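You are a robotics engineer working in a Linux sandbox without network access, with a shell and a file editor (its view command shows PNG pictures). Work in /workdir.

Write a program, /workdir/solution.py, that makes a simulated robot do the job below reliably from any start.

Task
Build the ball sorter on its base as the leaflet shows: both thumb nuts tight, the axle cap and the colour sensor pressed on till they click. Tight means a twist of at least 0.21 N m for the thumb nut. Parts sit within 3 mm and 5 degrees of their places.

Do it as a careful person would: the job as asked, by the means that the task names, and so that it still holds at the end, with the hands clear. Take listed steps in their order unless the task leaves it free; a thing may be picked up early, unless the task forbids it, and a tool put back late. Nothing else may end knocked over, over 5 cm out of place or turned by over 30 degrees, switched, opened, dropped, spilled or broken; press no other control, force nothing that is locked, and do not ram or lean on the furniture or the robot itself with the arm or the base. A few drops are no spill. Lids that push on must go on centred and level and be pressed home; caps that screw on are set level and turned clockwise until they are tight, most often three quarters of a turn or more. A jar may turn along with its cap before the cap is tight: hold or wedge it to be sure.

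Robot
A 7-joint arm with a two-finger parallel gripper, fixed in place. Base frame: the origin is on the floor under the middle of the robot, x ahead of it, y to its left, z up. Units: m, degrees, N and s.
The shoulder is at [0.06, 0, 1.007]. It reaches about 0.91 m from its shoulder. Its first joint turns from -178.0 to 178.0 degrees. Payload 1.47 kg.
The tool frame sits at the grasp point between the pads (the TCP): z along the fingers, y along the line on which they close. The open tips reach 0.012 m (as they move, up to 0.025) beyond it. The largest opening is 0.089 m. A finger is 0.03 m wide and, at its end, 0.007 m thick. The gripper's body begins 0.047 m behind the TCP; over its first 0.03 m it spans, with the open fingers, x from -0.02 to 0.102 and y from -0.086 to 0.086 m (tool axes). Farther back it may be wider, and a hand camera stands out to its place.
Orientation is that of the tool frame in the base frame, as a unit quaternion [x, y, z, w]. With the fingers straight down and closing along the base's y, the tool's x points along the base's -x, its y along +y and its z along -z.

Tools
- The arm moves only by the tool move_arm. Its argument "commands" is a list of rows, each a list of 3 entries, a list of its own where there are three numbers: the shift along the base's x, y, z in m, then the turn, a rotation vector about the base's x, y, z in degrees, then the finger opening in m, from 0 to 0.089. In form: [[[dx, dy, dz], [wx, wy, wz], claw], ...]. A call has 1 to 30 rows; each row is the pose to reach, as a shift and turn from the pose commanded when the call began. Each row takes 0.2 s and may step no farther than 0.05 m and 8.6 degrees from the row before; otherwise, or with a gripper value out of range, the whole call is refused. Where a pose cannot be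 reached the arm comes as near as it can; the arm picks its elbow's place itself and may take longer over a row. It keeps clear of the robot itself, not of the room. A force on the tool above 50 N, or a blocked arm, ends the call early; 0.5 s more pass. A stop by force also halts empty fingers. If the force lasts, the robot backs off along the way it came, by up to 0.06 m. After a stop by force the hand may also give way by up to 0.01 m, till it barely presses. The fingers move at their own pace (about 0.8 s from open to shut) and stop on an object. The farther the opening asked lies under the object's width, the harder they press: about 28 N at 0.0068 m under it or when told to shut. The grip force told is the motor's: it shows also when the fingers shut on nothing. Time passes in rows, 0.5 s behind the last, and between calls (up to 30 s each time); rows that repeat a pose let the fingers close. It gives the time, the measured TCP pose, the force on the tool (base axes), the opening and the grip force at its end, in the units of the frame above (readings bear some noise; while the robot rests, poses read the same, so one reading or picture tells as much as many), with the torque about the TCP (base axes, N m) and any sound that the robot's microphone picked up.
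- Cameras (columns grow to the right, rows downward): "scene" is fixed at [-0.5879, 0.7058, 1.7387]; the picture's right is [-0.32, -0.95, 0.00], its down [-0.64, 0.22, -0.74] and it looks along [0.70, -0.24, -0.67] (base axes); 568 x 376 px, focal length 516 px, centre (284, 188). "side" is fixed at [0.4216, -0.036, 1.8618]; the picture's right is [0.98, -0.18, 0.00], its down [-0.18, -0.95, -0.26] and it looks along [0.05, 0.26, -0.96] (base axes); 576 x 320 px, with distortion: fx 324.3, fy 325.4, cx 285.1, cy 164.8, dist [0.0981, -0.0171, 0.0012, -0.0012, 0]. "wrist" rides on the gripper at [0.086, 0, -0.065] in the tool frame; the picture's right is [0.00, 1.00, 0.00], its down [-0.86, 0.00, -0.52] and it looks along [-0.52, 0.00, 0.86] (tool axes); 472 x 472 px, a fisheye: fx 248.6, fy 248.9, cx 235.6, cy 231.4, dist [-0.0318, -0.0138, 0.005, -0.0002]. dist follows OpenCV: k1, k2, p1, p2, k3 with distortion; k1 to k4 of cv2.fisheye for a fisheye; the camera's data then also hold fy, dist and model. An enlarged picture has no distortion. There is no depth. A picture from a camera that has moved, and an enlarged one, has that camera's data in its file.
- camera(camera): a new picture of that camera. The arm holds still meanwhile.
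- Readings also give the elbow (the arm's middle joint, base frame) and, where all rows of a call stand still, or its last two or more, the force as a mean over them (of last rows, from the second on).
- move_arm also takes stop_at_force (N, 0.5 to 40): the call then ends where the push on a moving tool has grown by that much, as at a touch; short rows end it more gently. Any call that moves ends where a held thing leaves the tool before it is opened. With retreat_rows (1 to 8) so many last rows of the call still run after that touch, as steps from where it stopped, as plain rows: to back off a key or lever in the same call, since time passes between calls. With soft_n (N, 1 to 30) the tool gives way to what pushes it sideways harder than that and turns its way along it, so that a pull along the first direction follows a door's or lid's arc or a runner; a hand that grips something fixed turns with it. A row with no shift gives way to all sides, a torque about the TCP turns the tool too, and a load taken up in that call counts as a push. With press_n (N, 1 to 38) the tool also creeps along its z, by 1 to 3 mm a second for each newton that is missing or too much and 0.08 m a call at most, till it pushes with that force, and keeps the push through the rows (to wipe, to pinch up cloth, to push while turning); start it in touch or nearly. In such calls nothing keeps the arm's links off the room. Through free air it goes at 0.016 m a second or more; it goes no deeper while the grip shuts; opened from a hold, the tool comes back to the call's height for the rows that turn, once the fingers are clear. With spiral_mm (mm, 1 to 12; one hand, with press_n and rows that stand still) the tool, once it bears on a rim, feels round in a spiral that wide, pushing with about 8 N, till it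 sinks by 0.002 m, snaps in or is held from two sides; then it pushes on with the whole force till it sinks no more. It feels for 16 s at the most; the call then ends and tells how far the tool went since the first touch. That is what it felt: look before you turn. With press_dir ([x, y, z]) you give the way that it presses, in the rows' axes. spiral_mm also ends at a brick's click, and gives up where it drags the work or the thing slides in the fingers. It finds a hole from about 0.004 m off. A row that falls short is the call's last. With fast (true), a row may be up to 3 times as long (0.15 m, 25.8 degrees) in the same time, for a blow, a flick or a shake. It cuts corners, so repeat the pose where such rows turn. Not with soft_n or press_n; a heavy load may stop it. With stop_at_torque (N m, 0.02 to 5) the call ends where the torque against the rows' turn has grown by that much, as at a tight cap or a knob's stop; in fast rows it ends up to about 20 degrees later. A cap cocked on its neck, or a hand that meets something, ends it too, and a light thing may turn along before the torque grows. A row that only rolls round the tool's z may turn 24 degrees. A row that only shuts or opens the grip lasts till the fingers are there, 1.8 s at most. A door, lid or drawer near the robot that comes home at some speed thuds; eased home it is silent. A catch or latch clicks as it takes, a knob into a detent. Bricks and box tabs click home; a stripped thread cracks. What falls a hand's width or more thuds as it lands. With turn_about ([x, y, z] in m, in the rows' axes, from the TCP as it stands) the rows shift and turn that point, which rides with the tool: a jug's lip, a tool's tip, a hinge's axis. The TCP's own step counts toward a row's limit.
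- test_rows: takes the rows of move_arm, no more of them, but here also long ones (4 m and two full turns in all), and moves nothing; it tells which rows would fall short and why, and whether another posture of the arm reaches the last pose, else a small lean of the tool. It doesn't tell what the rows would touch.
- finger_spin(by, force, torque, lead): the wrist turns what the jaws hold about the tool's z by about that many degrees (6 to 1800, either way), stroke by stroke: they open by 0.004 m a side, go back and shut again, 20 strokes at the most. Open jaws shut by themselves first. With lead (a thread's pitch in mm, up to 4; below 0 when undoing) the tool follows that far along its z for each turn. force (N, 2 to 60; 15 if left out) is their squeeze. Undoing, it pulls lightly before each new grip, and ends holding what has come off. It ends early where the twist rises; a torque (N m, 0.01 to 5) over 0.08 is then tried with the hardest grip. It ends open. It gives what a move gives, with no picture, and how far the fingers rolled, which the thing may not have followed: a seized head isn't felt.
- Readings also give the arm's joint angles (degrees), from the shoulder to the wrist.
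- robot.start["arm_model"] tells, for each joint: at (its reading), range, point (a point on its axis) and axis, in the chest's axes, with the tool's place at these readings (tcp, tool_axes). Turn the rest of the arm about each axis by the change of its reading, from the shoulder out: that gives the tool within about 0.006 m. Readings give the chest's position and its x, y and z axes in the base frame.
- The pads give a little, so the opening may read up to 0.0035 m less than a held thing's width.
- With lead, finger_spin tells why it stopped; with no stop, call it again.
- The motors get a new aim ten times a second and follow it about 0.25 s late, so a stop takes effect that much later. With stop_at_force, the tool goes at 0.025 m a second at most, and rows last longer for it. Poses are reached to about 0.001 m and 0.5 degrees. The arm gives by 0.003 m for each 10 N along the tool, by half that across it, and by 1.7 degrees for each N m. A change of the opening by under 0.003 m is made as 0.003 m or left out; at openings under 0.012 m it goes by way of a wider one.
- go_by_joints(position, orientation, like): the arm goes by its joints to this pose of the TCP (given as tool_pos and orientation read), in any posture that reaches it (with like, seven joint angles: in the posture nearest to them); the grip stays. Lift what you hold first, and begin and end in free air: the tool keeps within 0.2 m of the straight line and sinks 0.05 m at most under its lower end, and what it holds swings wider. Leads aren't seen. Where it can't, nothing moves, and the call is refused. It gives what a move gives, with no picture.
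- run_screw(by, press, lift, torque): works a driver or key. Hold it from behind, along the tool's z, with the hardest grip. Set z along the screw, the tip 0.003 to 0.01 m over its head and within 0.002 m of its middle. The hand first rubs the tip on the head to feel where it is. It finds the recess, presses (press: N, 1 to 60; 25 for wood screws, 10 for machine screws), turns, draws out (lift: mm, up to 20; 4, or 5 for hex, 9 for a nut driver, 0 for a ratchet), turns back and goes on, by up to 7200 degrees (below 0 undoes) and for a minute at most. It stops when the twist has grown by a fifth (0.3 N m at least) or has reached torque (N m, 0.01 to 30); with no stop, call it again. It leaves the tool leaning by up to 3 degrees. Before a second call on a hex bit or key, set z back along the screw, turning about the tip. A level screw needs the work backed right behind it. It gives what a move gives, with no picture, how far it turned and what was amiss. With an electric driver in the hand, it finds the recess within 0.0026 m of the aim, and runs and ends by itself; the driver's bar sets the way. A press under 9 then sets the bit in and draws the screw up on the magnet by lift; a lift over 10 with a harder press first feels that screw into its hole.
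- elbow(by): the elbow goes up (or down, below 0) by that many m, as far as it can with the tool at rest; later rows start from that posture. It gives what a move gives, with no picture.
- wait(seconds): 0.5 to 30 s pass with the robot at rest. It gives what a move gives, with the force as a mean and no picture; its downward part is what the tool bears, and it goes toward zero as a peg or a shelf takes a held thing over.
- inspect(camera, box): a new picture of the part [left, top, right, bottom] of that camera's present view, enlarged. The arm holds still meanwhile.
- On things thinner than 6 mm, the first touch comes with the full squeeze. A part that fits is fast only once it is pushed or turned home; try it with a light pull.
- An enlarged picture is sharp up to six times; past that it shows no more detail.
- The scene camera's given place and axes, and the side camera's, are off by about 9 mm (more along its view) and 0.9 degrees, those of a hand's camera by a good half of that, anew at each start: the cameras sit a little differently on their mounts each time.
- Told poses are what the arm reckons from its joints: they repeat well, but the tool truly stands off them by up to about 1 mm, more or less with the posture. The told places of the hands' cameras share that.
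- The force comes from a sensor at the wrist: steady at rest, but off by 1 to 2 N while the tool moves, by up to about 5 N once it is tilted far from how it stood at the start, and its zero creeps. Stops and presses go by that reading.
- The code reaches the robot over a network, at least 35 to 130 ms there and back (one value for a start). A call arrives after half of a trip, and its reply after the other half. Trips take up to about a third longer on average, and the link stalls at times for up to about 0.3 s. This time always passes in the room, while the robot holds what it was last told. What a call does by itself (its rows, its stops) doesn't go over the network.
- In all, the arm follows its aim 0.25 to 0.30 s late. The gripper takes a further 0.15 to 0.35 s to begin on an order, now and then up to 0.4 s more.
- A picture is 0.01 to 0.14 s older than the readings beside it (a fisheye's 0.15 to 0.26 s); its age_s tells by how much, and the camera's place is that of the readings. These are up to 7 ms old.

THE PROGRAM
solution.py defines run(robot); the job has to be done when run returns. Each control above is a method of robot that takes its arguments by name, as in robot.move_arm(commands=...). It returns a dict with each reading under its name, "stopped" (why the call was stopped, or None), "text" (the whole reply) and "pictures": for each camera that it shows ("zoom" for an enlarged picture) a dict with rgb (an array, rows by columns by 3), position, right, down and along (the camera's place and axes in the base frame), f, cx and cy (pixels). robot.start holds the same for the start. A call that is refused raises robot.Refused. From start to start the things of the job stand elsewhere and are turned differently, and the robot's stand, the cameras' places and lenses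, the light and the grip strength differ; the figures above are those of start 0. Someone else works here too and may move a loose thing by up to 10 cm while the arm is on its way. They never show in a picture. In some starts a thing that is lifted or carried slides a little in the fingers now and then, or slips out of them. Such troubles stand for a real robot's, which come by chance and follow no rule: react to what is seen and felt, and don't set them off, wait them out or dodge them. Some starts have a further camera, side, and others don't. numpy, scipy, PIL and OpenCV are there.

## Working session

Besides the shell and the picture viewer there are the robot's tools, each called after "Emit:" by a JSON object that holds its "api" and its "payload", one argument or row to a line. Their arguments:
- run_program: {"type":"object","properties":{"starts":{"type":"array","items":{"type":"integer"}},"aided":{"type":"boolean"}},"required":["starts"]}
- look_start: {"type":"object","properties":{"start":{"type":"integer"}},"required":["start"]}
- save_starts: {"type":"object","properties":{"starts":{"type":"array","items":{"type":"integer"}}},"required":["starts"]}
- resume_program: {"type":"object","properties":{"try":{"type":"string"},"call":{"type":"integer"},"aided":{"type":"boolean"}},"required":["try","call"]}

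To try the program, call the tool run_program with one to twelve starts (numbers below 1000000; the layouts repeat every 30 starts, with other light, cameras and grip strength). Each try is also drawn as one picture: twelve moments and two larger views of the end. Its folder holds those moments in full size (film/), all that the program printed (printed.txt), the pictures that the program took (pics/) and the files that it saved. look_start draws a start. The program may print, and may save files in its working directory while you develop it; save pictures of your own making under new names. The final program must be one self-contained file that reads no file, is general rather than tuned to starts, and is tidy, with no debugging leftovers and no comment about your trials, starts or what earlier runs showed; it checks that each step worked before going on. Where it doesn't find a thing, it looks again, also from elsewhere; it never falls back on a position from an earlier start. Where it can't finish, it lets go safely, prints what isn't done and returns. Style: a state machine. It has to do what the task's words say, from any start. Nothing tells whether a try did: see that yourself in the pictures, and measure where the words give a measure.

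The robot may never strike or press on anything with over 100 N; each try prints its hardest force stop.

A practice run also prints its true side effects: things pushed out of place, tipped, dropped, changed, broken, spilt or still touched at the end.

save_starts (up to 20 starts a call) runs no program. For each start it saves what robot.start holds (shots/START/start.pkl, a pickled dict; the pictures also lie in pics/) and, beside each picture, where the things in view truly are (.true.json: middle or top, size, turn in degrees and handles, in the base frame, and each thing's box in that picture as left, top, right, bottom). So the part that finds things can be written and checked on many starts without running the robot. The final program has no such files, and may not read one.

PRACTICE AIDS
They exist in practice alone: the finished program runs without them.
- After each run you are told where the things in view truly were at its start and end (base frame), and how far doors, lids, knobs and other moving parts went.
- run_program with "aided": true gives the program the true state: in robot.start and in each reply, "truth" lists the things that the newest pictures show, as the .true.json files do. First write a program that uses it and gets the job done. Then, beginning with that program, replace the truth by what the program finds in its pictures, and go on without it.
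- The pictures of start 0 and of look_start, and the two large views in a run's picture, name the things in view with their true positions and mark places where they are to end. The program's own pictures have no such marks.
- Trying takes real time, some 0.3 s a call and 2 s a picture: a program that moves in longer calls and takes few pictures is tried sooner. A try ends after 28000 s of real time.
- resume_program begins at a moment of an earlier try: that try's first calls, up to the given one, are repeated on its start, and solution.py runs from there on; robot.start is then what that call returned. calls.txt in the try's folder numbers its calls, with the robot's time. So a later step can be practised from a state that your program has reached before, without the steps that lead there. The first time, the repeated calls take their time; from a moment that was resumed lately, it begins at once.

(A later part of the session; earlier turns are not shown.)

```bash
cd /workdir && wc -l dev/*.py && cat dev/geo.py dev/kit.py
```

```text
   194 dev/arm.py
    23 dev/build.py
    67 dev/dbg.py
     8 dev/ed.py
   138 dev/find.py
   254 dev/geo.py
   472 dev/job.py
   178 dev/kit.py
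    18 dev/load.py
    45 dev/measure.py
    13 dev/mont.py
    22 dev/offline.py
   130 dev/plan.py
   205 dev/room.py
     7 dev/show.py
   181 dev/sight.py
    14 dev/x1.py
    28 dev/x2.py
     9 dev/x3.py
    22 dev/x4.py
    27 dev/x5.py
    22 dev/x6.py
    22 dev/x7.py
    68 dev/xlib.py
  2167 total
import cv2
import numpy as np
from scipy.optimize import least_squares, linear_sum_assignment
from scipy.spatial import ConvexHull
from scipy.spatial.transform import Rotation

MM = 0.001


def pose(shift=(0, 0, 0), yaw=0.0, turn=None):
    T = np.eye(4)
    T[:3, :3] = Rotation.from_rotvec((0, 0, yaw) if turn is None else turn, degrees=True).as_matrix()
    T[:3, 3] = shift
    return T


def apply(T, points):
    return np.asarray(points, float) @ T[:3, :3].T + T[:3, 3]


def inverse(T):
    return np.linalg.inv(T)


def unit(v):
    return v / (np.linalg.norm(v, axis=-1, keepdims=True) + 1e-12)


def wrap(angle, period=360.0):
    return (angle + period / 2) % period - period / 2


def heading(v):
    return float(np.degrees(np.arctan2(v[1], v[0])))


def slant(cosine):
    return float(np.degrees(np.arccos(np.clip(cosine, -1, 1))))


def angle_of(T):
    return slant((np.trace(T) - 2) / 2)


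def raised(T, dz):
    return pose((0, 0, dz)) @ T


def about(frame, move):
    """The move, given along the axes of a frame, as seen from outside that frame."""
    return frame @ move @ inverse(frame)


class Shape:
    """A triangle mesh that knows the two face normals at each of its edges."""

    def __init__(self, points, faces, edges, normals):
        self.points, self.faces, self.edges, self.normals = points, faces, edges, normals
        self.sharp = np.sum(normals[:, 0] * normals[:, 1], axis=1) < 0.88
        self.clouds = {}

    def __add__(self, other):
        n = len(self.points)
        return Shape(np.vstack([self.points, other.points]), np.vstack([self.faces, other.faces + n]),
                     np.vstack([self.edges, other.edges + n]), np.vstack([self.normals, other.normals]))

    def moved(self, T):
        return Shape(apply(T, self.points), self.faces, self.edges, self.normals @ T[:3, :3].T)

    def at(self, x=0.0, y=0.0, z=0.0, yaw=0.0):
        return self.moved(pose(np.array([x, y, z]) * MM, yaw))

    def turned(self, yaw):
        return self.at(yaw=yaw)

    def triangles(self, T):
        return apply(T, self.points)[self.faces]

    def footings(self):
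        """The directions that can point down while the shape lies still."""
        corners = self.points[self.faces]
        volumes = np.linalg.det(corners)
        centre = volumes @ corners.sum(axis=1) / 4 / volumes.sum()
        normals, offsets = np.split(ConvexHull(self.points).equations, [3], axis=1)
        feet = centre - normals * (normals @ centre[:, None] + offsets)
        return normals[(normals @ feet.T + offsets).max(axis=0) < 0.00002]

    def cloud(self, spacing=0.002):
        """Points all over the surface."""
        if spacing not in self.clouds:
            patches = []
            for corners in self.points[self.faces]:
                lengths = np.linalg.norm(np.roll(corners, 1, 0) - np.roll(corners, 2, 0), axis=1)
                a, b, c = np.roll(corners, -lengths.argmin(), 0)
                s, t = (np.linspace(0, 1, int(n / spacing) + 2) for n in (lengths.max(), lengths.min()))
                patches.append((a + s[:, None, None] * (b - a + t[:, None] * (c - b))).reshape(-1, 3))
            points = np.vstack(patches)
            cells = np.round(points / spacing * 2).astype(np.int64) @ (1, 1 << 20, 1 << 40)
            self.clouds[spacing] = points[np.unique(cells, return_index=True)[1]]
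        return self.clouds[spacing]


def loft(rings, hollow=False):
    """Skins counter-clockwise rings (mm) from the bottom up; a hollow body returns to its first ring."""
    m, n = len(rings), len(rings[0])
    points, faces = np.vstack(rings) * MM, []
    for r in range(m if hollow else m - 1):
        a, b = r * n, (r + 1) % m * n
        for i in range(n):
            j = (i + 1) % n
            faces += [(a + i, a + j, b + j), (a + i, b + j, b + i)]
    if not hollow:
        cap = [f for i in range(n // 2 - 1) for f in ((i, i + 1, n - 2 - i), (i, n - 2 - i, n - 1 - i))]
        faces += [f[::-1] for f in cap] + [tuple(k + (m - 1) * n for k in f) for f in cap]
    faces = np.array(faces)
    corner = points[faces]
    normal = np.cross(corner[:, 1] - corner[:, 0], corner[:, 2] - corner[:, 0])
    if not hollow:
        ends = normal[-2 * len(cap):].reshape(2, -1, 3)
        ends[:] = ends.sum(axis=1, keepdims=True)
    normal = unit(normal)
    sides = {}
    for face, nrm in zip(faces.tolist(), normal):
        for k in range(3):
            sides.setdefault(tuple(sorted((face[k], face[k - 1]))), []).append(nrm)
    edges = [e for e, s in sides.items() if len(s) == 2 and s[0] @ s[1] < 0.9995]
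    return Shape(points, faces, np.array(edges), np.array([sides[e] for e in edges]))


def circle(radius, z, n=36):
    a = np.arange(n) * 2 * np.pi / n
    return np.stack([radius * np.cos(a), radius * np.sin(a), np.full(n, float(z))], axis=1)


def rectangle(length, width, z):
    return np.array([(sx * length / 2, sy * width / 2, z) for sx, sy in ((1, -1), (1, 1), (-1, 1), (-1, -1))], float)


def lathe(profile, hollow=False, n=36):
    return loft([circle(r, z, n) for r, z in profile], hollow)


def tube(outer, inner, z0, z1, n=36):
    return lathe([(outer, z0), (outer, z1), (inner, z1), (inner, z0)], True, n)


def block(length, width, z0, z1):
    return loft([rectangle(length, width, z0), rectangle(length, width, z1)])


def peg(side, z0, z1, chamfer):
    tip = side - 2 * chamfer
    return loft([rectangle(side, side, z0), rectangle(side, side, z1 - chamfer), rectangle(tip, tip, z1)])


def mark(ring, facing=1.0):
    """A flat outline, such as the mouth of a hole, on a face that looks up (1) or down (-1)."""
    n = len(ring)
    return Shape(ring * MM, np.zeros((0, 3), int), np.array([(i, (i + 1) % n) for i in range(n)]),
                 np.tile([[0, 0, facing], [0, 0, 0]], (n, 1, 1)))


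class Picture:
    """A picture without distortion; `told` is the camera's pose as the robot gives it."""

    def __init__(self, data):
        self.rgb = data["rgb"]
        self.f, self.centre = data["f"], np.array([data["cx"], data["cy"]]) - 0.5
        self.size = np.array(self.rgb.shape[1::-1])
        self.told = pose(data["position"])
        self.told[:3, :3] = Rotation.from_matrix(np.stack([data["right"], data["down"], data["along"]], 1)).as_matrix()
        self.camera = self.told
        self.tone = cv2.GaussianBlur(np.log(self.rgb.astype(np.float32) + 40), (0, 0), 0.9)
        self.tool, self.blockers, self.maps = None, [], {}

    def pixels(self, local):
        return local[..., :2] / np.maximum(local[..., 2:], 1e-3) * self.f + self.centre

    def project(self, points):
        return self.pixels(apply(inverse(self.camera), points))

    def rays(self, uv):
        uv = np.asarray(uv, float)
        return np.concatenate([(uv - self.centre) / self.f, np.ones(uv.shape[:-1] + (1,))], -1) @ self.camera[:3, :3].T

    def on_plane(self, uv, z):
        ray = self.rays(uv)
        return self.camera[:3, 3] + ray * (z - self.camera[2, 3]) / np.minimum(ray[..., 2:], -1e-3)

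    def hidden(self, local, triangles):
        """Tells which points lie behind any of the triangles (all in the camera's frame)."""
        normal = np.cross(triangles[:, 1] - triangles[:, 0], triangles[:, 2] - triangles[:, 0])
        reach = np.sum(normal * triangles[:, 0], axis=1)
        flat, uv = self.pixels(triangles), self.pixels(local)
        use = (reach < 0) & (flat.max(1) > uv.min(0)).all(1) & (flat.min(1) < uv.max(0)).all(1)
        triangles, normal, reach = triangles[use], normal[use], reach[use]
        inside = np.ones((len(local), len(triangles)), bool)
        for k in range(3):
            inside &= local @ np.cross(triangles[:, k - 1], triangles[:, k]).T <= 0
        return (inside & ((local * (1 - 0.0006 / local[:, 2:])) @ normal.T < reach)).any(1)

    def outline(self, shape, T, spacing):
        """Samples the visible edges of a shape: which edge, where on it, the pixel and the edge's normal there."""
        to_camera = inverse(self.camera)
        V = apply(to_camera @ T, shape.points)
        a, b = V[shape.edges[:, 0]], V[shape.edges[:, 1]]
        front = np.einsum("eki,ei->ek", shape.normals @ (to_camera @ T)[:3, :3].T, a + b) < 0
        rim = front[:, 0] != front[:, 1]
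        shown = np.flatnonzero((rim | (shape.sharp & front.any(1))) & (a[:, 2] > 0.02) & (b[:, 2] > 0.02))
        run = self.pixels(b[shown]) - self.pixels(a[shown])
        length = np.linalg.norm(run, axis=1) + 1e-9
        ends = np.cumsum(length)
        spot = np.arange(spacing / 2, ends[-1] if len(ends) else 0, spacing)
        k = np.searchsorted(ends, spot)
        edge, t = shown[k], 1 - (ends[k] - spot) / length[k]
        local = a[edge] + (b[edge] - a[edge]) * t[:, None]
        uv, normal = self.pixels(local), unit(run[k])[:, ::-1] * (1, -1)
        keep = np.flatnonzero(((uv > 3) & (uv < self.size - 4)).all(1))
        if len(keep):
            triangles = [V[shape.faces]] + [apply(to_camera, tri) for tri in self.blockers]
            keep = keep[~self.hidden(local[keep], np.vstack(triangles))]
        return edge[keep], t[keep], uv[keep], normal[keep]

    def slopes(self, uv, normal, reach):
        """The change of colour across each sample, at whole pixels up to `reach` on either side."""
        if not len(uv):
            return np.zeros((0, 2 * reach + 3))
        steps = np.arange(-reach - 2, reach + 3)[None, :, None]
        profile = 0
        for side in (-2, 0, 2):
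            at = ((uv + side * normal[:, ::-1] * (1, -1))[:, None] + steps * normal[:, None]).astype(np.float32)
            profile = profile + cv2.remap(self.tone, at[..., 0], at[..., 1], cv2.INTER_LINEAR,
                                          borderMode=cv2.BORDER_REPLICATE) / 3
        change = profile[:, 2:] - profile[:, :-2]
        grey = change.mean(2, keepdims=True)
        return np.sqrt(grey[..., 0] ** 2 + 3 * np.mean((change - grey) ** 2, axis=2))

    def match(self, uv, normal, reach):
        """Finds the likeliest picture edge across each sample: its offset and a weight."""
        slope = self.slopes(uv, normal, reach)
        mid = slope[:, 1:-1]
        offsets = np.arange(-reach, reach + 1)
        strength = np.where((mid >= slope[:, :-2]) & (mid > slope[:, 2:]), mid ** 2 / (mid ** 2 + 0.05 ** 2), 0)
        best = np.argmax(strength * np.exp(-(offsets / (reach + 0.5)) ** 2), axis=1)
        rows = np.arange(len(uv))
        left, top, right = (slope[rows, best + k] for k in range(3))
        fine = np.clip((left - right) / (2 * np.minimum(left - 2 * top + right, -1e-6)), -0.5, 0.5)
        offset, weight = offsets[best] + fine, strength[rows, best]
        if reach <= 4:
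            gap = (uv + offset[:, None] * normal)[:, None] - uv[None]
            across = np.abs(np.sum(gap * normal[None], axis=2))
            rival = (np.sum(gap ** 2, axis=2) - across ** 2 < 9) & (np.abs(normal @ normal.T) > 0.9)
            weight[(rival & (across < np.abs(offset)[:, None] - 0.6)).any(1)] = 0
        return offset, weight
from dataclasses import dataclass
from geo import *


def gear(teeth, tip, root, hub, bore, height, plain=False):
    """A spur gear with a tooth on its x axis; `plain` leaves the teeth out."""
    top = lathe([(hub, 10), (hub, height - 1), (hub - 1, height), (bore, height), (bore, 10)], True, 24)
    if plain:
        return lathe([((tip + root) / 2, 0), ((tip + root) / 2, 10)]) + top
    a = ((np.arange(teeth)[:, None] + (-0.325, -0.12, 0.12, 0.325)) * 2 * np.pi / teeth).ravel()
    xy = np.tile([root, tip, tip, root], teeth)[:, None] * np.stack([np.cos(a), np.sin(a)], axis=1)
    n = 4 * teeth
    return loft([np.c_[xy, np.zeros(n)], np.c_[xy, np.full(n, 10)], circle(bore, 10, n), circle(bore, 0, n)], True) + top


def chute():
    """A trough that falls toward +x, on a square post."""
    def floor(x):
        return 37.0 - 0.24 * x
    section = [(-12, 12.8), (-12, 0), (12, 0), (12, 12.8), (9, 12.8), (9, 3), (-9, 3), (-9, 12.8)]
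    section = section[7:] + section[:7]
    top = rectangle(24, 24, 0)
    top[:, 2] = floor(top[:, 0]) + 1
    return (loft([np.array([(x, y, floor(x) + z) for y, z in section]) for x in (-33.5, 33.5)])
            + loft([rectangle(24, 24, 0), top]))


def deck():
    half = [(62, -62), (62, -22), (116, -22), (116, 22), (62, 22), (62, 82)]
    rim = np.array(half + [(-x, y) for x, y in half[::-1]], float)
    shape = loft([np.c_[rim, np.zeros(12)], np.c_[rim, np.full(12, 8)]]) + mark(circle(8.6, 8, 24))
    for angle in (-50, 0, 50):
        shape += mark(circle(8.1, 8, 24)).at(y=-42).turned(angle)
    for side in (-1, 1):
        shape += mark(circle(4.4, 8, 24)).at(x=98 * side) + peg(10, 8, 23, 1.2).at(y=76).turned(35 * side)
    return shape


def disc():
    shape = lathe([(54, 0), (54, 14), (12, 14), (12, 28), (4.3, 28), (4.3, 0)], True, 60)
    for angle in range(0, 360, 90):
        shape += mark(circle(8.3, 14, 24)).at(x=42).turned(angle)
    return shape


def motor():
    def body(z):
        corner = np.array([(16, 14.6, z), (14.6, 16, z)])
        return np.vstack([apply(pose(yaw=a), corner) for a in range(0, 360, 90)])
    return (loft([body(0.5), body(21.5)]) + block(30.3, 30.3, 21.5, 27.7) + mark(circle(6, 28.5, 24))
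            + lathe([(3, 28), (3, 45.3), (2.3, 46)], n=16))


def base():
    shape = block(255, 224, -10, 0).at(y=-42.4)
    for angle in (-50, 0, 50):
        shape += (tube(25.4, 22.7, 0, 5).at(y=-125) + peg(10, 0, 15, 1.2).at(y=-68)).turned(angle)
    shape += loft([rectangle(39, 39, 0), rectangle(39, 39, 8), rectangle(33, 33, 8), rectangle(33, 33, 0)], True).at(y=42)
    shape += lathe([(8, 0), (8, 28.7), (4, 28.7), (4, 99), (3, 99), (3, 108), (2, 109)], n=20)
    for side in (-1, 1):
        shape += lathe([(4, 0), (4, 85.5)], n=20).at(x=98 * side)
    return shape


def feed_tube():
    return block(29, 22, 0, 30).at(x=3.5) + tube(12, 8.7, 17, 46, 28).at(x=34) + block(5, 10, 18, 28).at(x=20.3)


@dataclass
class Grip:
    """Where the pads may close, in mm: over (x, y), between two heights, along `across` (None: any direction)."""
    width: float
    low: float
    high: float
    across: float = None
    x: float = 0.0
    y: float = 0.0
    cost: float = 0.0


@dataclass(eq=False)
class Kind:
    """A sort of part. Its frame sits at the foot of its bore or socket; it looks alike every `period` degrees.

    The `spare` grips serve only to move it about on the table. `rough` is a gear's shape without the teeth.
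    """
    name: str
    colour: str
    shape: Shape
    period: float
    grips: list
    spare: list = ()
    rough: Shape = None

    def __post_init__(self):
        self.toothed, self.round = self.rough is not None, self.period < 90
        self.rough = self.rough or self.shape
        low, high = self.shape.points.min(0), self.shape.points.max(0)
        self.middle, self.size = (low + high) / 2, high - low
        self.footings = self.rough.footings()
        self.rests = []
        for down in sorted(self.footings, key=lambda down: down[2]):
            side = 0 if self.round or down[2] ** 2 > 0.999 else (heading(down) + 1) % self.period - 1
            rest = pose(turn=(0, slant(-down[2]), 0)) @ pose(yaw=-side)
            heights = apply(rest, self.shape.points)[:, 2]
            if np.ptp(heights) < 0.085 and all(slant(rest[2, :3] @ other[2, :3]) > 8 for other in self.rests):
                self.rests.append(raised(rest, -heights.min()))


ROUND = 0
BASE_HEIGHT = 0.012
BASE = base()
LEAFLET = block(420, 297, -3, 0).at(y=148.5).moved(pose((0, 0, 0.002), turn=(60, 0, 0)))
SOCKET = mark(rectangle(12.8, 12.8, 0), -1)
COLOURS = {"red": -50, "green": 0, "blue": 50}

MOTOR = Kind("motor", "mixed", motor(), 90, [Grip(32, 10.5, 27, 0), Grip(32, 10.5, 27, 90)])
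LARGE_GEAR = Kind("large gear", "white", gear(44, 28.5, 26, 8, 4.3, 42), 360 / 44, [Grip(16, 21, 41)], [Grip(56.5, 0, 10)],
                  gear(44, 28.5, 26, 8, 4.3, 42, plain=True))
SMALL_GEAR = Kind("small gear", "white", gear(24, 16.1, 13.5, 7.5, 3.3, 20), 360 / 24, [Grip(15, 11.5, 19)],
                  [Grip(31.5, 0, 10)], gear(24, 16.1, 13.5, 7.5, 3.3, 20, plain=True))
CHUTES = {c: Kind(c + " chute", c, chute(), 360, [Grip(24, 22, 48, 90)], [Grip(24, 1, 22, 0), Grip(67, 34, 52, 0, cost=3)])
          for c in COLOURS}
CUPS = {c: Kind(c + " cup", c, lathe([(22, 0), (22, 28), (19, 28), (19, 3)]), ROUND, [Grip(44, 9, 28)], [Grip(44, 1, 28)])
        for c in COLOURS}
PILLAR = Kind("pillar", "grey", lathe([(12, 0), (12, 62), (5.7, 62), (4.5, 60.8), (4.5, 0)], True, 28), ROUND,
              [Grip(23.5, 38, 62)], [Grip(23.5, 22, 50)])
DECK = Kind("deck plate", "grey", deck(), 360,
            [Grip(44, 0, 8, 90, side * x, cost=(x - 82) / 10) for side in (-1, 1) for x in (82, 90, 100)],
            [Grip(10, 9, 22, 35 * side + turn, -43.6 * side, 62.3, 3 - turn / 30) for side in (-1, 1) for turn in (0, 90)])
NUT = Kind("thumb nut", "yellow", lathe([(8.5, 0), (8.5, 6)], n=20) + tube(15, 4.3, 6, 18, 24), ROUND, [Grip(29.6, 6, 18)])
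DISC = Kind("pocket disc", "orange", disc(), 90, [Grip(24, 15.5, 28)])
CAP = Kind("axle cap", "black", lathe([(10, 0), (10, 16.5), (9, 17.5)], n=28) + mark(circle(4.4, 0, 20), -1), ROUND,
           [Grip(20, 4, 17)], [Grip(20, 1, 17)])
BRACKET = Kind("sensor bracket", "white", block(29, 22, 0, 30).at(x=3.5) + peg(10, 30, 40, 1.2).at(x=9) + SOCKET, 360,
               [Grip(22, 10, 30, 90, 3.5), Grip(29, 10, 30, 0, 3.5, cost=0.5)])
SENSOR = Kind("colour sensor", "teal", block(45, 22, 0, 20).at(x=11.5) + mark(circle(5, 20, 20)).at(x=25) + SOCKET, 360,
              [Grip(22, 4, 20, 90, 4), Grip(45, 4, 20, 0, 11.5, cost=1.0)], [Grip(22, 1, 20, 90, 11.5), Grip(45, 1, 20, 0, 11.5)])
FEED = Kind("feed tube", "black", feed_tube() + SOCKET, 360, [Grip(22, 10, 30, 90, 1), Grip(24, 32, 46, None, 34, cost=2.0)],
            [Grip(57, 17, 30, 0, 17.5)])
HOPPER = Kind("hopper", "white", lathe([(15.5, 0), (15.5, 16), (28, 42), (24.7, 42), (8.9, 16), (12.3, 13), (12.3, 0)], True),
              ROUND, [Grip(55, 28, 42)], [Grip(31, 1, 15)])


@dataclass(eq=False)
class Step:
    """One part to fit: its place (mm, degrees) on the part of an earlier step or on the base, and what secures it."""
    kind: Kind
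    place: np.ndarray
    carrier: Kind = None
    finish: str = None

    def met(self, offset):
        """Tells whether a part with that offset from its place counts as fitted."""
        turn = 0 if self.kind.round else wrap(heading(offset[:, 0]), self.kind.period)
        return np.linalg.norm(offset[:3, 3]) < 0.0028 and slant(offset[2, 2]) < 4 and abs(turn) < 4.5


def seat(x=0.0, y=0.0, z=0.0, yaw=0.0, turn=0.0):
    return pose(yaw=turn) @ pose(np.array([x, y, z]) * MM, yaw)


STEPS = [
    Step(MOTOR, seat(y=41.7)),
    Step(LARGE_GEAR, seat(z=29)),
    Step(SMALL_GEAR, seat(z=29), MOTOR),
    *[Step(CHUTES[c], seat(y=-68, yaw=-90, turn=angle)) for c, angle in COLOURS.items()],
    *[Step(CUPS[c], seat(y=-125, turn=angle)) for c, angle in COLOURS.items()],
    *[Step(PILLAR, seat(x=x)) for x in (-98, 98)],
    Step(DECK, seat(z=62)),
    *[Step(NUT, seat(x=x, z=70), finish="screw") for x in (-98, 98)],
    Step(DISC, seat(z=70.5, yaw=35)),
    Step(CAP, seat(z=99), finish="click"),
    Step(BRACKET, seat(y=76, z=8, yaw=-90, turn=-35), DECK),
    Step(SENSOR, seat(x=9, z=30), BRACKET, "click"),
    Step(FEED, seat(y=76, z=8, yaw=-90, turn=35), DECK),
    Step(HOPPER, seat(x=34, z=32), FEED),
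]
```

```bash
cd /workdir && cat dev/job.py
```

```text
from functools import partial
from plan import *

TABLE_HEIGHT = 0.74
NUT_TORQUE, NUT_PITCH, NUT_TRAVEL = 0.3, 1.25, 0.007
TRIES_PER_STEP = 16


class GiveUp(Exception):
    pass


class Job:
    """The state machine: each state is a method that returns the next state."""

    def __init__(self, robot):
        self.robot = robot
        self.arm = Arm(robot)
        self.eye = Eye(robot, self.arm)
        self.room = self.step = self.part = self.grasp = self.held = self.goal = None
        self.last_seen, self.entry = None, 0.0
        self.tries = self.searches = self.jams = 0
        self.failed_grasps, self.felt_home, self.reviewed = [], False, False

    def run(self):
        state = self.find_base
        state = resume(self) or state  #D
        while state:
            try:
                state = state()
            except Dropped:
                state = self.recover

    # Moving and looking

    def go(self, T):
        """Travels over everything to T; tells whether it got there."""
        arm = self.arm
        for retry in (False, True):
            if retry or (arm.tangled() and not arm.load):
                log(self, 'unwind', arm.joints)  #D
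                arm.unwind()
            cloud = hand_cloud(round(max(arm.opening, arm.claw), 3))
            if arm.load:
                cloud = np.vstack([cloud, apply(self.held, self.part.kind.rough.cloud(0.004))])
            path = route(arm.aim, T, cloud, self.room.relief(), arm.load) if self.room else [arm.aim] + sweep(arm.aim, T)
            legs = [straight(arm.aim, path[0], 0.025)] if path[0][2, 3] > arm.aim[2, 3] + 0.002 else []
            legs += [path[1:] + path[-1:]] + ([straight(path[-1], T, 0.02) + [T]] if path[-1][2, 3] > T[2, 3] + 0.001 else [])
            if not any(arm.follow(leg) for leg in legs):
                return True
            log(self, 'go failed', arm.reply['stopped'], delta(T, arm.pose), arm.joints)  #D
            if not reachable(T):
                break
        return False

    def view(self, point, distance, half, turn=0.0, slope=0.0):
        self.go(self.eye.vantage(point, distance, turn, slope))
        return self.eye.look(point, half)

    def view_table(self, turn=0.0):
        across = np.linspace(0.46, -0.46, 5)
        return [self.view(apply(self.room.base, (x, y, -BASE_HEIGHT)), 0.44, 0.21, turn)
                for y, row in ((0.13, across), (-0.13, across[::-1])) for x in row]

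    def view_part(self, point, kind, all_round):
        """A picture from above and a slanting one, or three of these."""
        half = max(0.07, 0.65 * kind.size.max())
        pictures = [self.view(point, 0.30, max(half, 0.14))]
        for turn in (0, 110, -110) if all_round else (0,):
            pictures.append(self.view(point, 0.16 + half, half, turn, 38 if all_round else 30))
        return pictures

    def sight_base(self, picture):
        """Corrects the base's pose by a picture taken close to it."""
        room = self.room
        before = room.base  #D
        room.base = refine([picture], room.assembly(), room.base, (1, 1, 1, 0, 0, 0.2), (6, 4, 3, 2))
        self.note = 'base ' + delta(before, room.base) + ' %.2f' % support(picture, room.assembly(), room.base)  #D

    def sight_held(self, picture):
        """Measures how the part sits in the fingers, where it may have slid down or swung round."""
        kind, expected = self.part.kind, picture.tool @ self.held
        pads = picture.tool @ pose((0, 0, tip_length(self.arm.opening) - 0.008))

        def fit(guesses, span, doubt):
            fits = [polish([picture], kind, T, doubt, pads, (6, 4, 3, 2))
                    for _, T in search(picture, kind.rough, guesses, span, 0.0005, pads[:3, 2])[:4]]
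            return max(fits, key=lambda T: support(picture, kind.shape, T), default=expected)

        T = fit([expected], 0.003, (1, 0.5, 0.15, 0.2, 1, 0.5))
        change = about(inverse(pads), T @ inverse(expected))
        log(self, 'held', delta(np.eye(4), change), 'sup %.2f' % support(picture, kind.shape, T), true(self, picture, kind, T))  #D
        if self.jams or abs(change[0, 3]) > 0.002 or angle_of(change) > 1.5 or support(picture, kind.shape, T) < 0.4:
            slides = [about(pads, pose((0, 0, dz), turn=(0, swing, 0))) @ expected
                      for dz in (0, 0.004, 0.008) for swing in range(-24, 25, 4)]
            slid = fit(slides, 0.006, (2, 0.5, 3, 0.2, 4, 0.5))
            log(self, 'slid?', delta(pads, slid @ inverse(expected) @ pads), 'sup %.2f' % support(picture, kind.shape, slid))  #D
            T = max(T, slid, key=lambda T: support(picture, kind.shape, T))
        keep(self, 'held', [picture], [(kind.shape, T)])  #D
        self.held = inverse(picture.tool) @ T

    def over_goal(self, height, opening):
        """The upright tool pose with the fingertips at that height in the fitted part, closing along it."""
        T = self.room.base @ self.goal
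        tips = apply(T, (0, 0, height + tip_length(opening)))
        yaws = [bearing(tips)] if self.step.kind.round else [heading(T[:, 1]), heading(-T[:, 1])]
        return min((hand_pose(tips, yaw) for yaw in yaws), key=lambda T: abs(wrist_turn(T)))

    # States: getting ready

    def find_base(self):
        self.arm.unwind()
        scene = Picture(self.robot.start["pictures"]["scene"])
        ahead = bearing(scene.on_plane(scene.centre, TABLE_HEIGHT))
        for offset in (0, 30, -30, 60, -60, 90, -90):
            point = polar(0.55, ahead + offset, TABLE_HEIGHT + BASE_HEIGHT)
            picture = self.view(point, 0.55, 0.36)
            score, base = search(picture, BASE, [pose(point, yaw) for yaw in range(0, 360, 4)], 0.25, 0.0028)[0]
            base = refine([picture], BASE, base, (20, 20, 5, 0, 0, 5))
            if score > 0.55 and support(picture, BASE, base) > 0.5:
                self.calibrate(base)
                return self.survey
        raise GiveUp("the base was not found")

    def calibrate(self, base):
        """Learns the camera's seat from five views of the base, and the base's height from a light touch."""
        arm, eye = self.arm, self.eye
        middle, pictures = apply(base, (0, -0.04, 0)), []
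        for turn, pitch, distance in ((-130, -20, 0.36), (-60, 20, 0.33), (0, 0, 0.30), (60, -15, 0.33), (130, 20, 0.36)):
            self.go(eye.stand(middle, distance, bearing(middle) + turn, pitch))
            pictures.append(eye.look(middle, 0.14))
        base = eye.calibrate(pictures, BASE, base, 10)
        seen = base[2, 3]  #D
        bare = hand_pose(apply(base, (0, -0.125, tip_length(0))), heading(-base[:3, 1]) + 90)
        self.go(raised(bare, 0.16))
        arm.grip(0)
        arm.line(raised(bare, 0.006))
        if arm.line(raised(bare, -0.006), 0.0007, stop_at_force=3):
            base[2, 3] = arm.pose[2, 3] - tip_length(0)
        log(self, 'touch %.4f seen %.4f' % (base[2, 3], seen))  #D
        arm.line(raised(bare, 0.16))
        arm.grip(WIDE)
        base = eye.calibrate(pictures, BASE, base, 0.5)
        log(self, 'cal', base[:3, 3].round(4), (eye.correction[:3, 3] * 1000).round(1), [round(support(p, BASE, base), 2) for p in pictures])  #D
        self.room = Room(base, Palette(pictures, base))

    def survey(self):
        room = self.room
        picture = self.view(apply(room.base, (0, 0.17, 0)), 0.55, 0.36)
        guesses = [room.base @ pose((x, 0.22, -BASE_HEIGHT), yaw) for x in (-0.1, 0, 0.1) for yaw in range(-12, 13, 2)]
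        room.leaflet = refine([picture], LEAFLET, search(picture, LEAFLET, guesses, 0.08, 0.002)[0][1], (10, 10, 0, 0, 0, 2))
        pictures = self.view_table()
        room.observe(pictures)
        room.trace_stand(pictures)
        log(self, 'survey', len(room.loose()), len(room.spots), 'min %.2f' % min(s.score for s in room.loose()))  #D
        return self.next_step

    def next_step(self):
        checkpoint(self)  #D
        self.step = next((step for step in STEPS if step not in self.room.fitted), None)
        self.tries = self.searches = 0
        self.failed_grasps, self.felt_home, self.arm.heard = [], False, ""
        self.last_seen = self.room.base[:3, 3]
        if DEV.get('until', 99) <= len(self.room.fitted): return None  #D
        return self.locate if self.step else self.review

    # States: finding and taking a part

    def candidates(self):
        return sorted((s for s in self.room.loose() if s.kind is self.step.kind),
                      key=lambda s: (not s.free, s.upright, radius(s.middle)))

    def locate(self):
        """Looks closely at the part."""
        room, kind = self.room, self.step.kind
        self.tries += 1
        if self.tries > TRIES_PER_STEP:
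            raise GiveUp("no try at it succeeded")
        if not self.candidates():
            return self.search
        point = self.last_seen = self.candidates()[0].middle
        self.arm.claw = WIDE
        pictures = self.view_part(point, kind, kind in room.upset)
        room.observe(pictures)
        self.part = next((s for s in self.candidates() if np.linalg.norm(s.middle - point) < 0.03), None)
        keep(self, 'locate', pictures, [(s.kind.shape, s.pose) for s in room.loose()])  #D
        if self.part is None:
            log(self, 'not there')  #D
            return self.locate
        log(self, 'at', self.part.middle.round(3), 'tilt %.0f' % slant(self.part.pose[2, 2]), 'free' * self.part.free, [(s.kind.name, round(float(s.score), 2)) for spot in room.spots if self.part in spot for s in spot], true(self, pictures[0], kind, self.part.pose))  #D
        if self.step.met(inverse(room.place(self.step)) @ self.part.pose):
            self.goal = inverse(room.base) @ self.part.pose
            room.forget(self.part)
            return self.secure
        return self.choose_grasp

    def search(self):
        """Looks for a part that has fallen or been moved: round about, on top of things, then all over the table."""
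        room, kind = self.room, self.step.kind
        self.searches += 1
        self.arm.claw = WIDE
        room.upset.add(kind)
        pictures = [self.view(self.last_seen, 0.42, 0.22, turn, slope) for turn, slope in ((0, 0), (40 * self.searches % 120, 20))]
        room.observe(pictures)
        keep(self, 'search', pictures, [(s.kind.shape, s.pose) for s in room.loose()])  #D
        if room.misses(kind, 0.4):
            pictures = [self.view(self.last_seen, 0.33, 0.15, turn, slope) for turn, slope in ((0, 0), (100, 20), (-100, 20))]
            room.hunt(pictures, kind, self.last_seen, room.place(self.step) if self.goal is None else room.base @ self.goal)
            keep(self, 'hunt', pictures, [(s.kind.shape, s.pose) for s in room.loose()])  #D
        if room.misses(kind) and self.felt_home:
            room.fitted[self.step] = self.goal
            return self.next_step
        if room.misses(kind):
            room.observe(self.view_table(turn=wrap(60 * self.searches, 180)))
        log(self, 'search', [(s.middle.round(3), round(slant(s.pose[2, 2])), s.free, round(float(s.score), 2)) for s in self.candidates()])  #D
        if not self.candidates() and self.searches > 3:
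            raise GiveUp("it was not found")
        return self.locate

    def recover(self):
        """Takes stock after a part has slipped out of the fingers."""
        arm, room = self.arm, self.room
        log(self, 'DROPPED at', (inverse(room.base) @ arm.pose @ self.held)[:3, 3].round(3), arm.reply['stopped'])  #D
        fell = apply(arm.pose @ self.held, self.part.kind.middle)
        self.last_seen = np.r_[fell[:2], fell[2] - room.relief().gap(fell[None], 6)]
        room.upset |= {self.part.kind} | {s.kind for s in room.loose() if np.linalg.norm(s.middle - self.last_seen) < 0.1}
        self.felt_home = False
        arm.rise(0.05)
        return self.search

    def choose_grasp(self):
        """Prefers a grasp that takes the part to its place; else one to right it, to fetch it or to clear a neighbour away."""
        room, part = self.room, self.part
        neighbours = [s for s in room.loose() if s is not part and np.linalg.norm(s.middle - part.middle) < 0.1]
        neighbours.sort(key=lambda s: np.linalg.norm(s.middle - part.middle))
        plans = [(part, True)] * bool(part.upright) + [(s, False) for s in [part] + neighbours]
        if topple_due(self): plans = [(part, False)]  #D
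        for self.part, direct in plans:
            kind, others = self.part.kind, room.relief(self.part)
            if direct:
                grips, ending = kind.grips, partial(placing, kind, room.place(self.step), relief=others)
            else:
                grips, ending = [*kind.grips, *kind.spare], partial(laying, kind)
            options = [grasp for grasp in grasps(self.part, grips, ending, room.relief(self.part, [self.part]), others)
                       if sum(grasp.resembles(failed) for failed in self.failed_grasps) < 2]
            if options:
                self.grasp = min(options, key=lambda grasp: grasp.cost + 2 * sum(map(grasp.resembles, self.failed_grasps)))
                log(self, 'grasp', kind.name, 'direct' * direct, 'w %.0f cost %.1f lean %.0f roll %.0f' % (self.grasp.width * 1000, self.grasp.cost, slant(-self.grasp.tool[2, 2]), wrist_turn(self.grasp.tool)))  #D
                return partial(self.pick, self.carry if direct else self.lay_down)
        log(self, 'no grasp')  #D
        self.failed_grasps = []
        room.upset.add(part.kind)
        return self.locate

    def pick(self, then):
        arm, room, part, grasp = self.arm, self.room, self.part, self.grasp
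        arm.claw = min(grasp.width + PICK_PLAY, WIDE)
        height = apply(part.pose, part.kind.shape.points)[:, 2].max() - apply(grasp.tool, hand_cloud(0.03))[:, 2].min() + 0.02
        if not self.go(raised(grasp.tool, height)):
            return self.miss
        picture = self.eye.look(apply(grasp.tool, (0, 0, 0.02)), 0.07)
        seen = nudge(picture, part.kind, part.pose)
        keep(self, 'pregrasp', [picture], [(part.kind.shape, seen)])  #D
        log(self, 'pre', delta(part.pose, seen), 'sup %.2f' % support(picture, part.kind.shape, seen), 'J', arm.joints)  #D
        if support(picture, part.kind.shape, seen) < 0.2:
            self.failed_grasps.append(grasp)
            return self.locate
        tool = seen @ inverse(part.pose) @ grasp.tool
        if arm.follow(straight(raised(tool, height - 0.005), tool, 0.004) + [tool], stop_at_force=6):
            log(self, 'blocked', arm.reply['stopped'], delta(tool, arm.pose))  #D
            arm.line(raised(tool, height))
            return self.miss
        arm.grip(0)
        if abs(arm.opening - grasp.width) > 0.003:
            log(self, 'wrong width %.4f' % arm.opening, delta(tool, arm.pose))  #D
            arm.grip(max(grasp.width, arm.opening) + PICK_PLAY)
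            arm.line(raised(tool, height))
            return self.miss
        arm.load, self.jams, self.felt_home = arm.opening, 0, False
        self.held = pose((inverse(arm.pose) @ tool)[:3, 3] * (1, 0, 1)) @ grasp.held
        room.forget(part)
        arm.rise(0.02, 0.01)
        if topple_due(self): topple(self)  #D
        return then

    def miss(self):
        self.failed_grasps.append(self.grasp)
        self.room.upset.add(self.part.kind)
        return self.locate

    def lay_down(self):
        """Sets the held part down in a clearing, as upright as the hand can turn it."""
        arm, room, kind = self.arm, self.room, self.part.kind
        relief, width = room.relief(), self.grasp.width
        way = laying(kind, self.held, width)
        local = way[1] if way else raised(hand_pose((0, 0, 0), 0), 0.04)
        for point in room.clearings(arm.pose[:3, 3])[:200]:
            tools = {turn: pose(point, bearing(point) + turn) @ local for turn in (90, -90, 60, -60, 120, -120, 30, -30)}
            best = cheapest((cost + abs(abs(turn) - 90) / 30 + abs(wrist_turn(T) - wrist_turn(arm.pose)) / 400, T)
                            for turn, T in tools.items() if relief.gap(apply(T @ self.held, kind.shape.cloud()), 12) > -0.002
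                            if (cost := hand_cost(T, width + RELEASE_PLAY, relief, relief)) is not None)
            if best and self.go(raised(best[1], 0.02)):
                break
        else:
            raise GiveUp("there is no room to set it down")
        arm.follow(straight(arm.aim, raised(best[1], 0.004), 0.004) + straight(raised(best[1], 0.004), best[1], 0.001), stop_at_force=4)
        left = Sighting(kind, arm.pose @ self.held, FOUND * 1.1, True)
        log(self, 'laid', kind.name, 'tilt %.0f lean %.0f' % (slant(left.pose[2, 2]), slant(-arm.pose[2, 2])), delta(best[1], arm.pose), (arm.reply['stopped'] or '')[:30])  #D
        arm.grip(width + RELEASE_PLAY)
        room.record([left])
        arm.rise(kind.size.max() / 2 + 0.03)
        if not (left.upright and self.part.upright):
            room.upset.add(kind)
        left.free = kind is DECK
        self.failed_grasps = []
        return self.locate

    # States: fitting a part

    def carry(self):
        room, kind = self.room, self.step.kind
        relief = room.relief()
        way = placing(kind, room.place(self.step), self.held, self.grasp.width, relief)
        if way is None:
            return self.lay_down
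        self.goal = inverse(room.base) @ way[1]
        self.entry = max(-relief.gap(apply(way[1], kind.shape.cloud()), 2), 0)
        return self.aim if self.go(raised(way[1] @ inverse(self.held), self.entry + 0.014)) else self.lay_down

    def aim(self):
        """Sees the held part and its place in one picture."""
        room, kind, before = self.room, self.step.kind, self.held
        picture = self.eye.look(apply(self.arm.pose, (0, 0, 0.02)), 0.075)
        self.sight_held(picture)
        picture.blockers = picture.blockers + [kind.rough.triangles(picture.tool @ self.held)]
        self.sight_base(picture)
        keep(self, 'hover', [picture], [(room.assembly(), room.base)])  #D
        change = inverse(before) @ self.held
        if np.linalg.norm(change[:3, 3]) > 0.004 or slant(change[2, 2]) > 3:
            self.tries += 1
            return self.carry if self.tries < TRIES_PER_STEP / 2 else self.lay_down
        return self.insert

    def insert(self):
        """Lowers the part till it bears, and feels round where it has not gone home."""
        arm, kind = self.arm, self.step.kind
        goal = self.room.base @ self.goal
        seat = raised(goal @ inverse(self.held), NUT_TRAVEL if self.step.finish == "screw" else 0)
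        entry = self.entry - (NUT_TRAVEL if self.step.finish == "screw" else 0)

        def short():
            return 0 if self.clicked() else arm.pose[2, 3] - seat[2, 3]

        arm.line(raised(seat, entry + 0.006))
        depths = np.r_[np.arange(entry + 0.004, max(entry - 0.006, 0.005), -0.0015),
                       np.arange(entry - 0.006, 0.005, -0.004), np.arange(0.005, -0.008, -0.0012)]
        arm.follow([raised(seat, depth) for depth in depths], stop_at_force=12)
        log(self, 'insert entry %.1f' % (entry * 1000), delta(seat, arm.pose), 'F', arm.reply['wrist_force'], (arm.reply['stopped'] or '')[:20], self.note)  #D
        if short() > 0.002 and kind is SMALL_GEAR:
            arm.press(6, [about(goal, pose(yaw=yaw)) @ arm.aim for yaw in (0, 3, 6, 9, 6, 3, 0, -3, -6, -9, -6, -3, 0, 0)])
            log(self, 'twist', delta(seat, arm.pose))  #D
        if short() > 0.002:
            arm.press(20 if self.step.finish == "click" else 12, spiral_mm=3)
            log(self, 'spiral', delta(seat, arm.pose))  #D
        if short() > (0.008 if self.step.finish == "click" else 0.0035):
            self.jams += 1
            arm.line(raised(seat, entry + 0.014), 0.008)
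            return self.aim if self.jams < 3 else self.lay_down
        self.felt_home = True
        arm.grip(self.grasp.width + RELEASE_PLAY)
        arm.rise(kind.size[2] + 0.03)
        return self.secure

    def clicked(self):
        return self.step.finish == "click" and ("snap" in self.arm.heard or "click" in self.arm.heard)

    def secure(self):
        if self.step.finish == "screw":
            return self.screw
        return self.press if self.step.finish == "click" and not self.clicked() else self.verify

    def screw(self):
        """Spins a thumb nut down till the twist says that it is tight."""
        arm, grip = self.arm, NUT.grips[0]
        tight = self.over_goal(grip.low * MM, grip.width * MM)
        arm.claw = grip.width * MM + PICK_PLAY
        if DEV.get('noscrew'): self.room.fitted[self.step] = self.goal; return self.next_step  #D
        if not self.go(raised(tight, 0.04)) or arm.line(raised(tight, NUT_TRAVEL), 0.004, stop_at_force=6):
            return self.verify
        for _ in range(8):
            stopped = arm.note(self.robot.finger_spin(by=1800, force=15, torque=NUT_TORQUE, lead=NUT_PITCH))
            log(self, 'spin', delta(tight, arm.pose), arm.reply.get('fingers rolled'), stopped)  #D
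            arm.claw = min(arm.opening, WIDE)
            if "torque" in (stopped or ""):
                break
            arm.line(pose(np.r_[(tight - arm.pose)[:2, 3], max((tight - arm.pose)[2, 3], 0)]) @ arm.pose)
        else:
            raise GiveUp("it did not get tight")
        arm.rise(0.045)
        return self.verify

    def press(self):
        """Presses the part on with the shut fingertips."""
        arm = self.arm
        top = self.over_goal(self.step.kind.size[2], 0)
        self.go(raised(top, 0.035))
        arm.grip(0)
        arm.line(raised(top, -0.004), 0.002, stop_at_force=5)
        for force in (15, 25, 36):
            if not self.clicked():
                arm.press(force)
                log(self, 'press', force, delta(top, arm.pose))  #D
        arm.rise(0.04)
        arm.grip(0.04)
        if not self.clicked():
            print("No click was heard from the", self.step.kind.name)
        return self.verify

    def verify(self):
        room, kind = self.room, self.step.kind
        picture = self.eye.look(apply(room.base @ self.goal, kind.middle), max(0.09, 0.6 * kind.size.max()))
        hand = picture.blockers
        picture.blockers = hand + [kind.rough.triangles(room.base @ self.goal)]
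        self.sight_base(picture)
        picture.blockers = hand + [room.assembly().triangles(room.base)]
        goal = room.base @ self.goal
        fits = [goal] + [T for _, T in search(picture, kind.rough, [goal], 0.004, 0.0005)]
        fits = [polish([picture], kind, T, (1, 1, 0, 0, 0, 2 if kind.period else 0), pose(T[:3, 3])) for T in fits]
        T = max(fits, key=lambda T: support(picture, kind.shape, T))
        keep(self, 'verify', [picture], [(kind.shape, T)])  #D
        log(self, 'verify', delta(goal, T), 'sup %.2f' % support(picture, kind.shape, T), true(self, picture, kind, T))  #D
        if support(picture, kind.shape, T) < 0.33 or not self.step.met(inverse(goal) @ T):
            self.last_seen = goal[:3, 3]
            return self.search
        room.fitted[self.step] = inverse(room.base) @ T
        room.upset -= {kind} - set(room.wanted())
        self.goal = None
        return self.next_step

    def review(self):
        """Looks the finished sorter over, once, and goes back to any part that no longer shows at its place."""
        room = self.room
        self.arm.claw = WIDE
        picture = self.view(apply(room.base, (0, -0.04, 0.05)), 0.33, 0.15, 0, 25)
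        self.sight_base(picture)
        hand = picture.blockers
        log(self, 'review', self.note)  #D
        for step, T in [] if self.reviewed else list(room.fitted.items()):
            picture.blockers = hand + [other.kind.rough.triangles(room.base @ U) for other, U in room.fitted.items() if other is not step]
            log(self, step.kind.name, len(picture.outline(step.kind.shape, room.base @ T, 3)[0]), '%.2f' % support(picture, step.kind.shape, room.base @ T))  #D
        keep(self, 'review', [picture], [(room.assembly(), room.base)])  #D
        self.reviewed = True
        return None

    def let_go(self):
        """Frees the hand of whatever it holds and lifts it clear."""
        try:
            if self.arm.load:
                self.lay_down()
        except (GiveUp, Dropped):
            self.arm.grip(self.arm.opening + PICK_PLAY)
        self.arm.unwind()


def run(robot):
    job = Job(robot)
    try:
        job.run()
    except (GiveUp, robot.Refused) as reason:
        print("Stopped:", reason)
        print("Not done:", ", ".join(kind.name for kind in job.room.wanted()) if job.room else "all of it")
        job.let_go()
```

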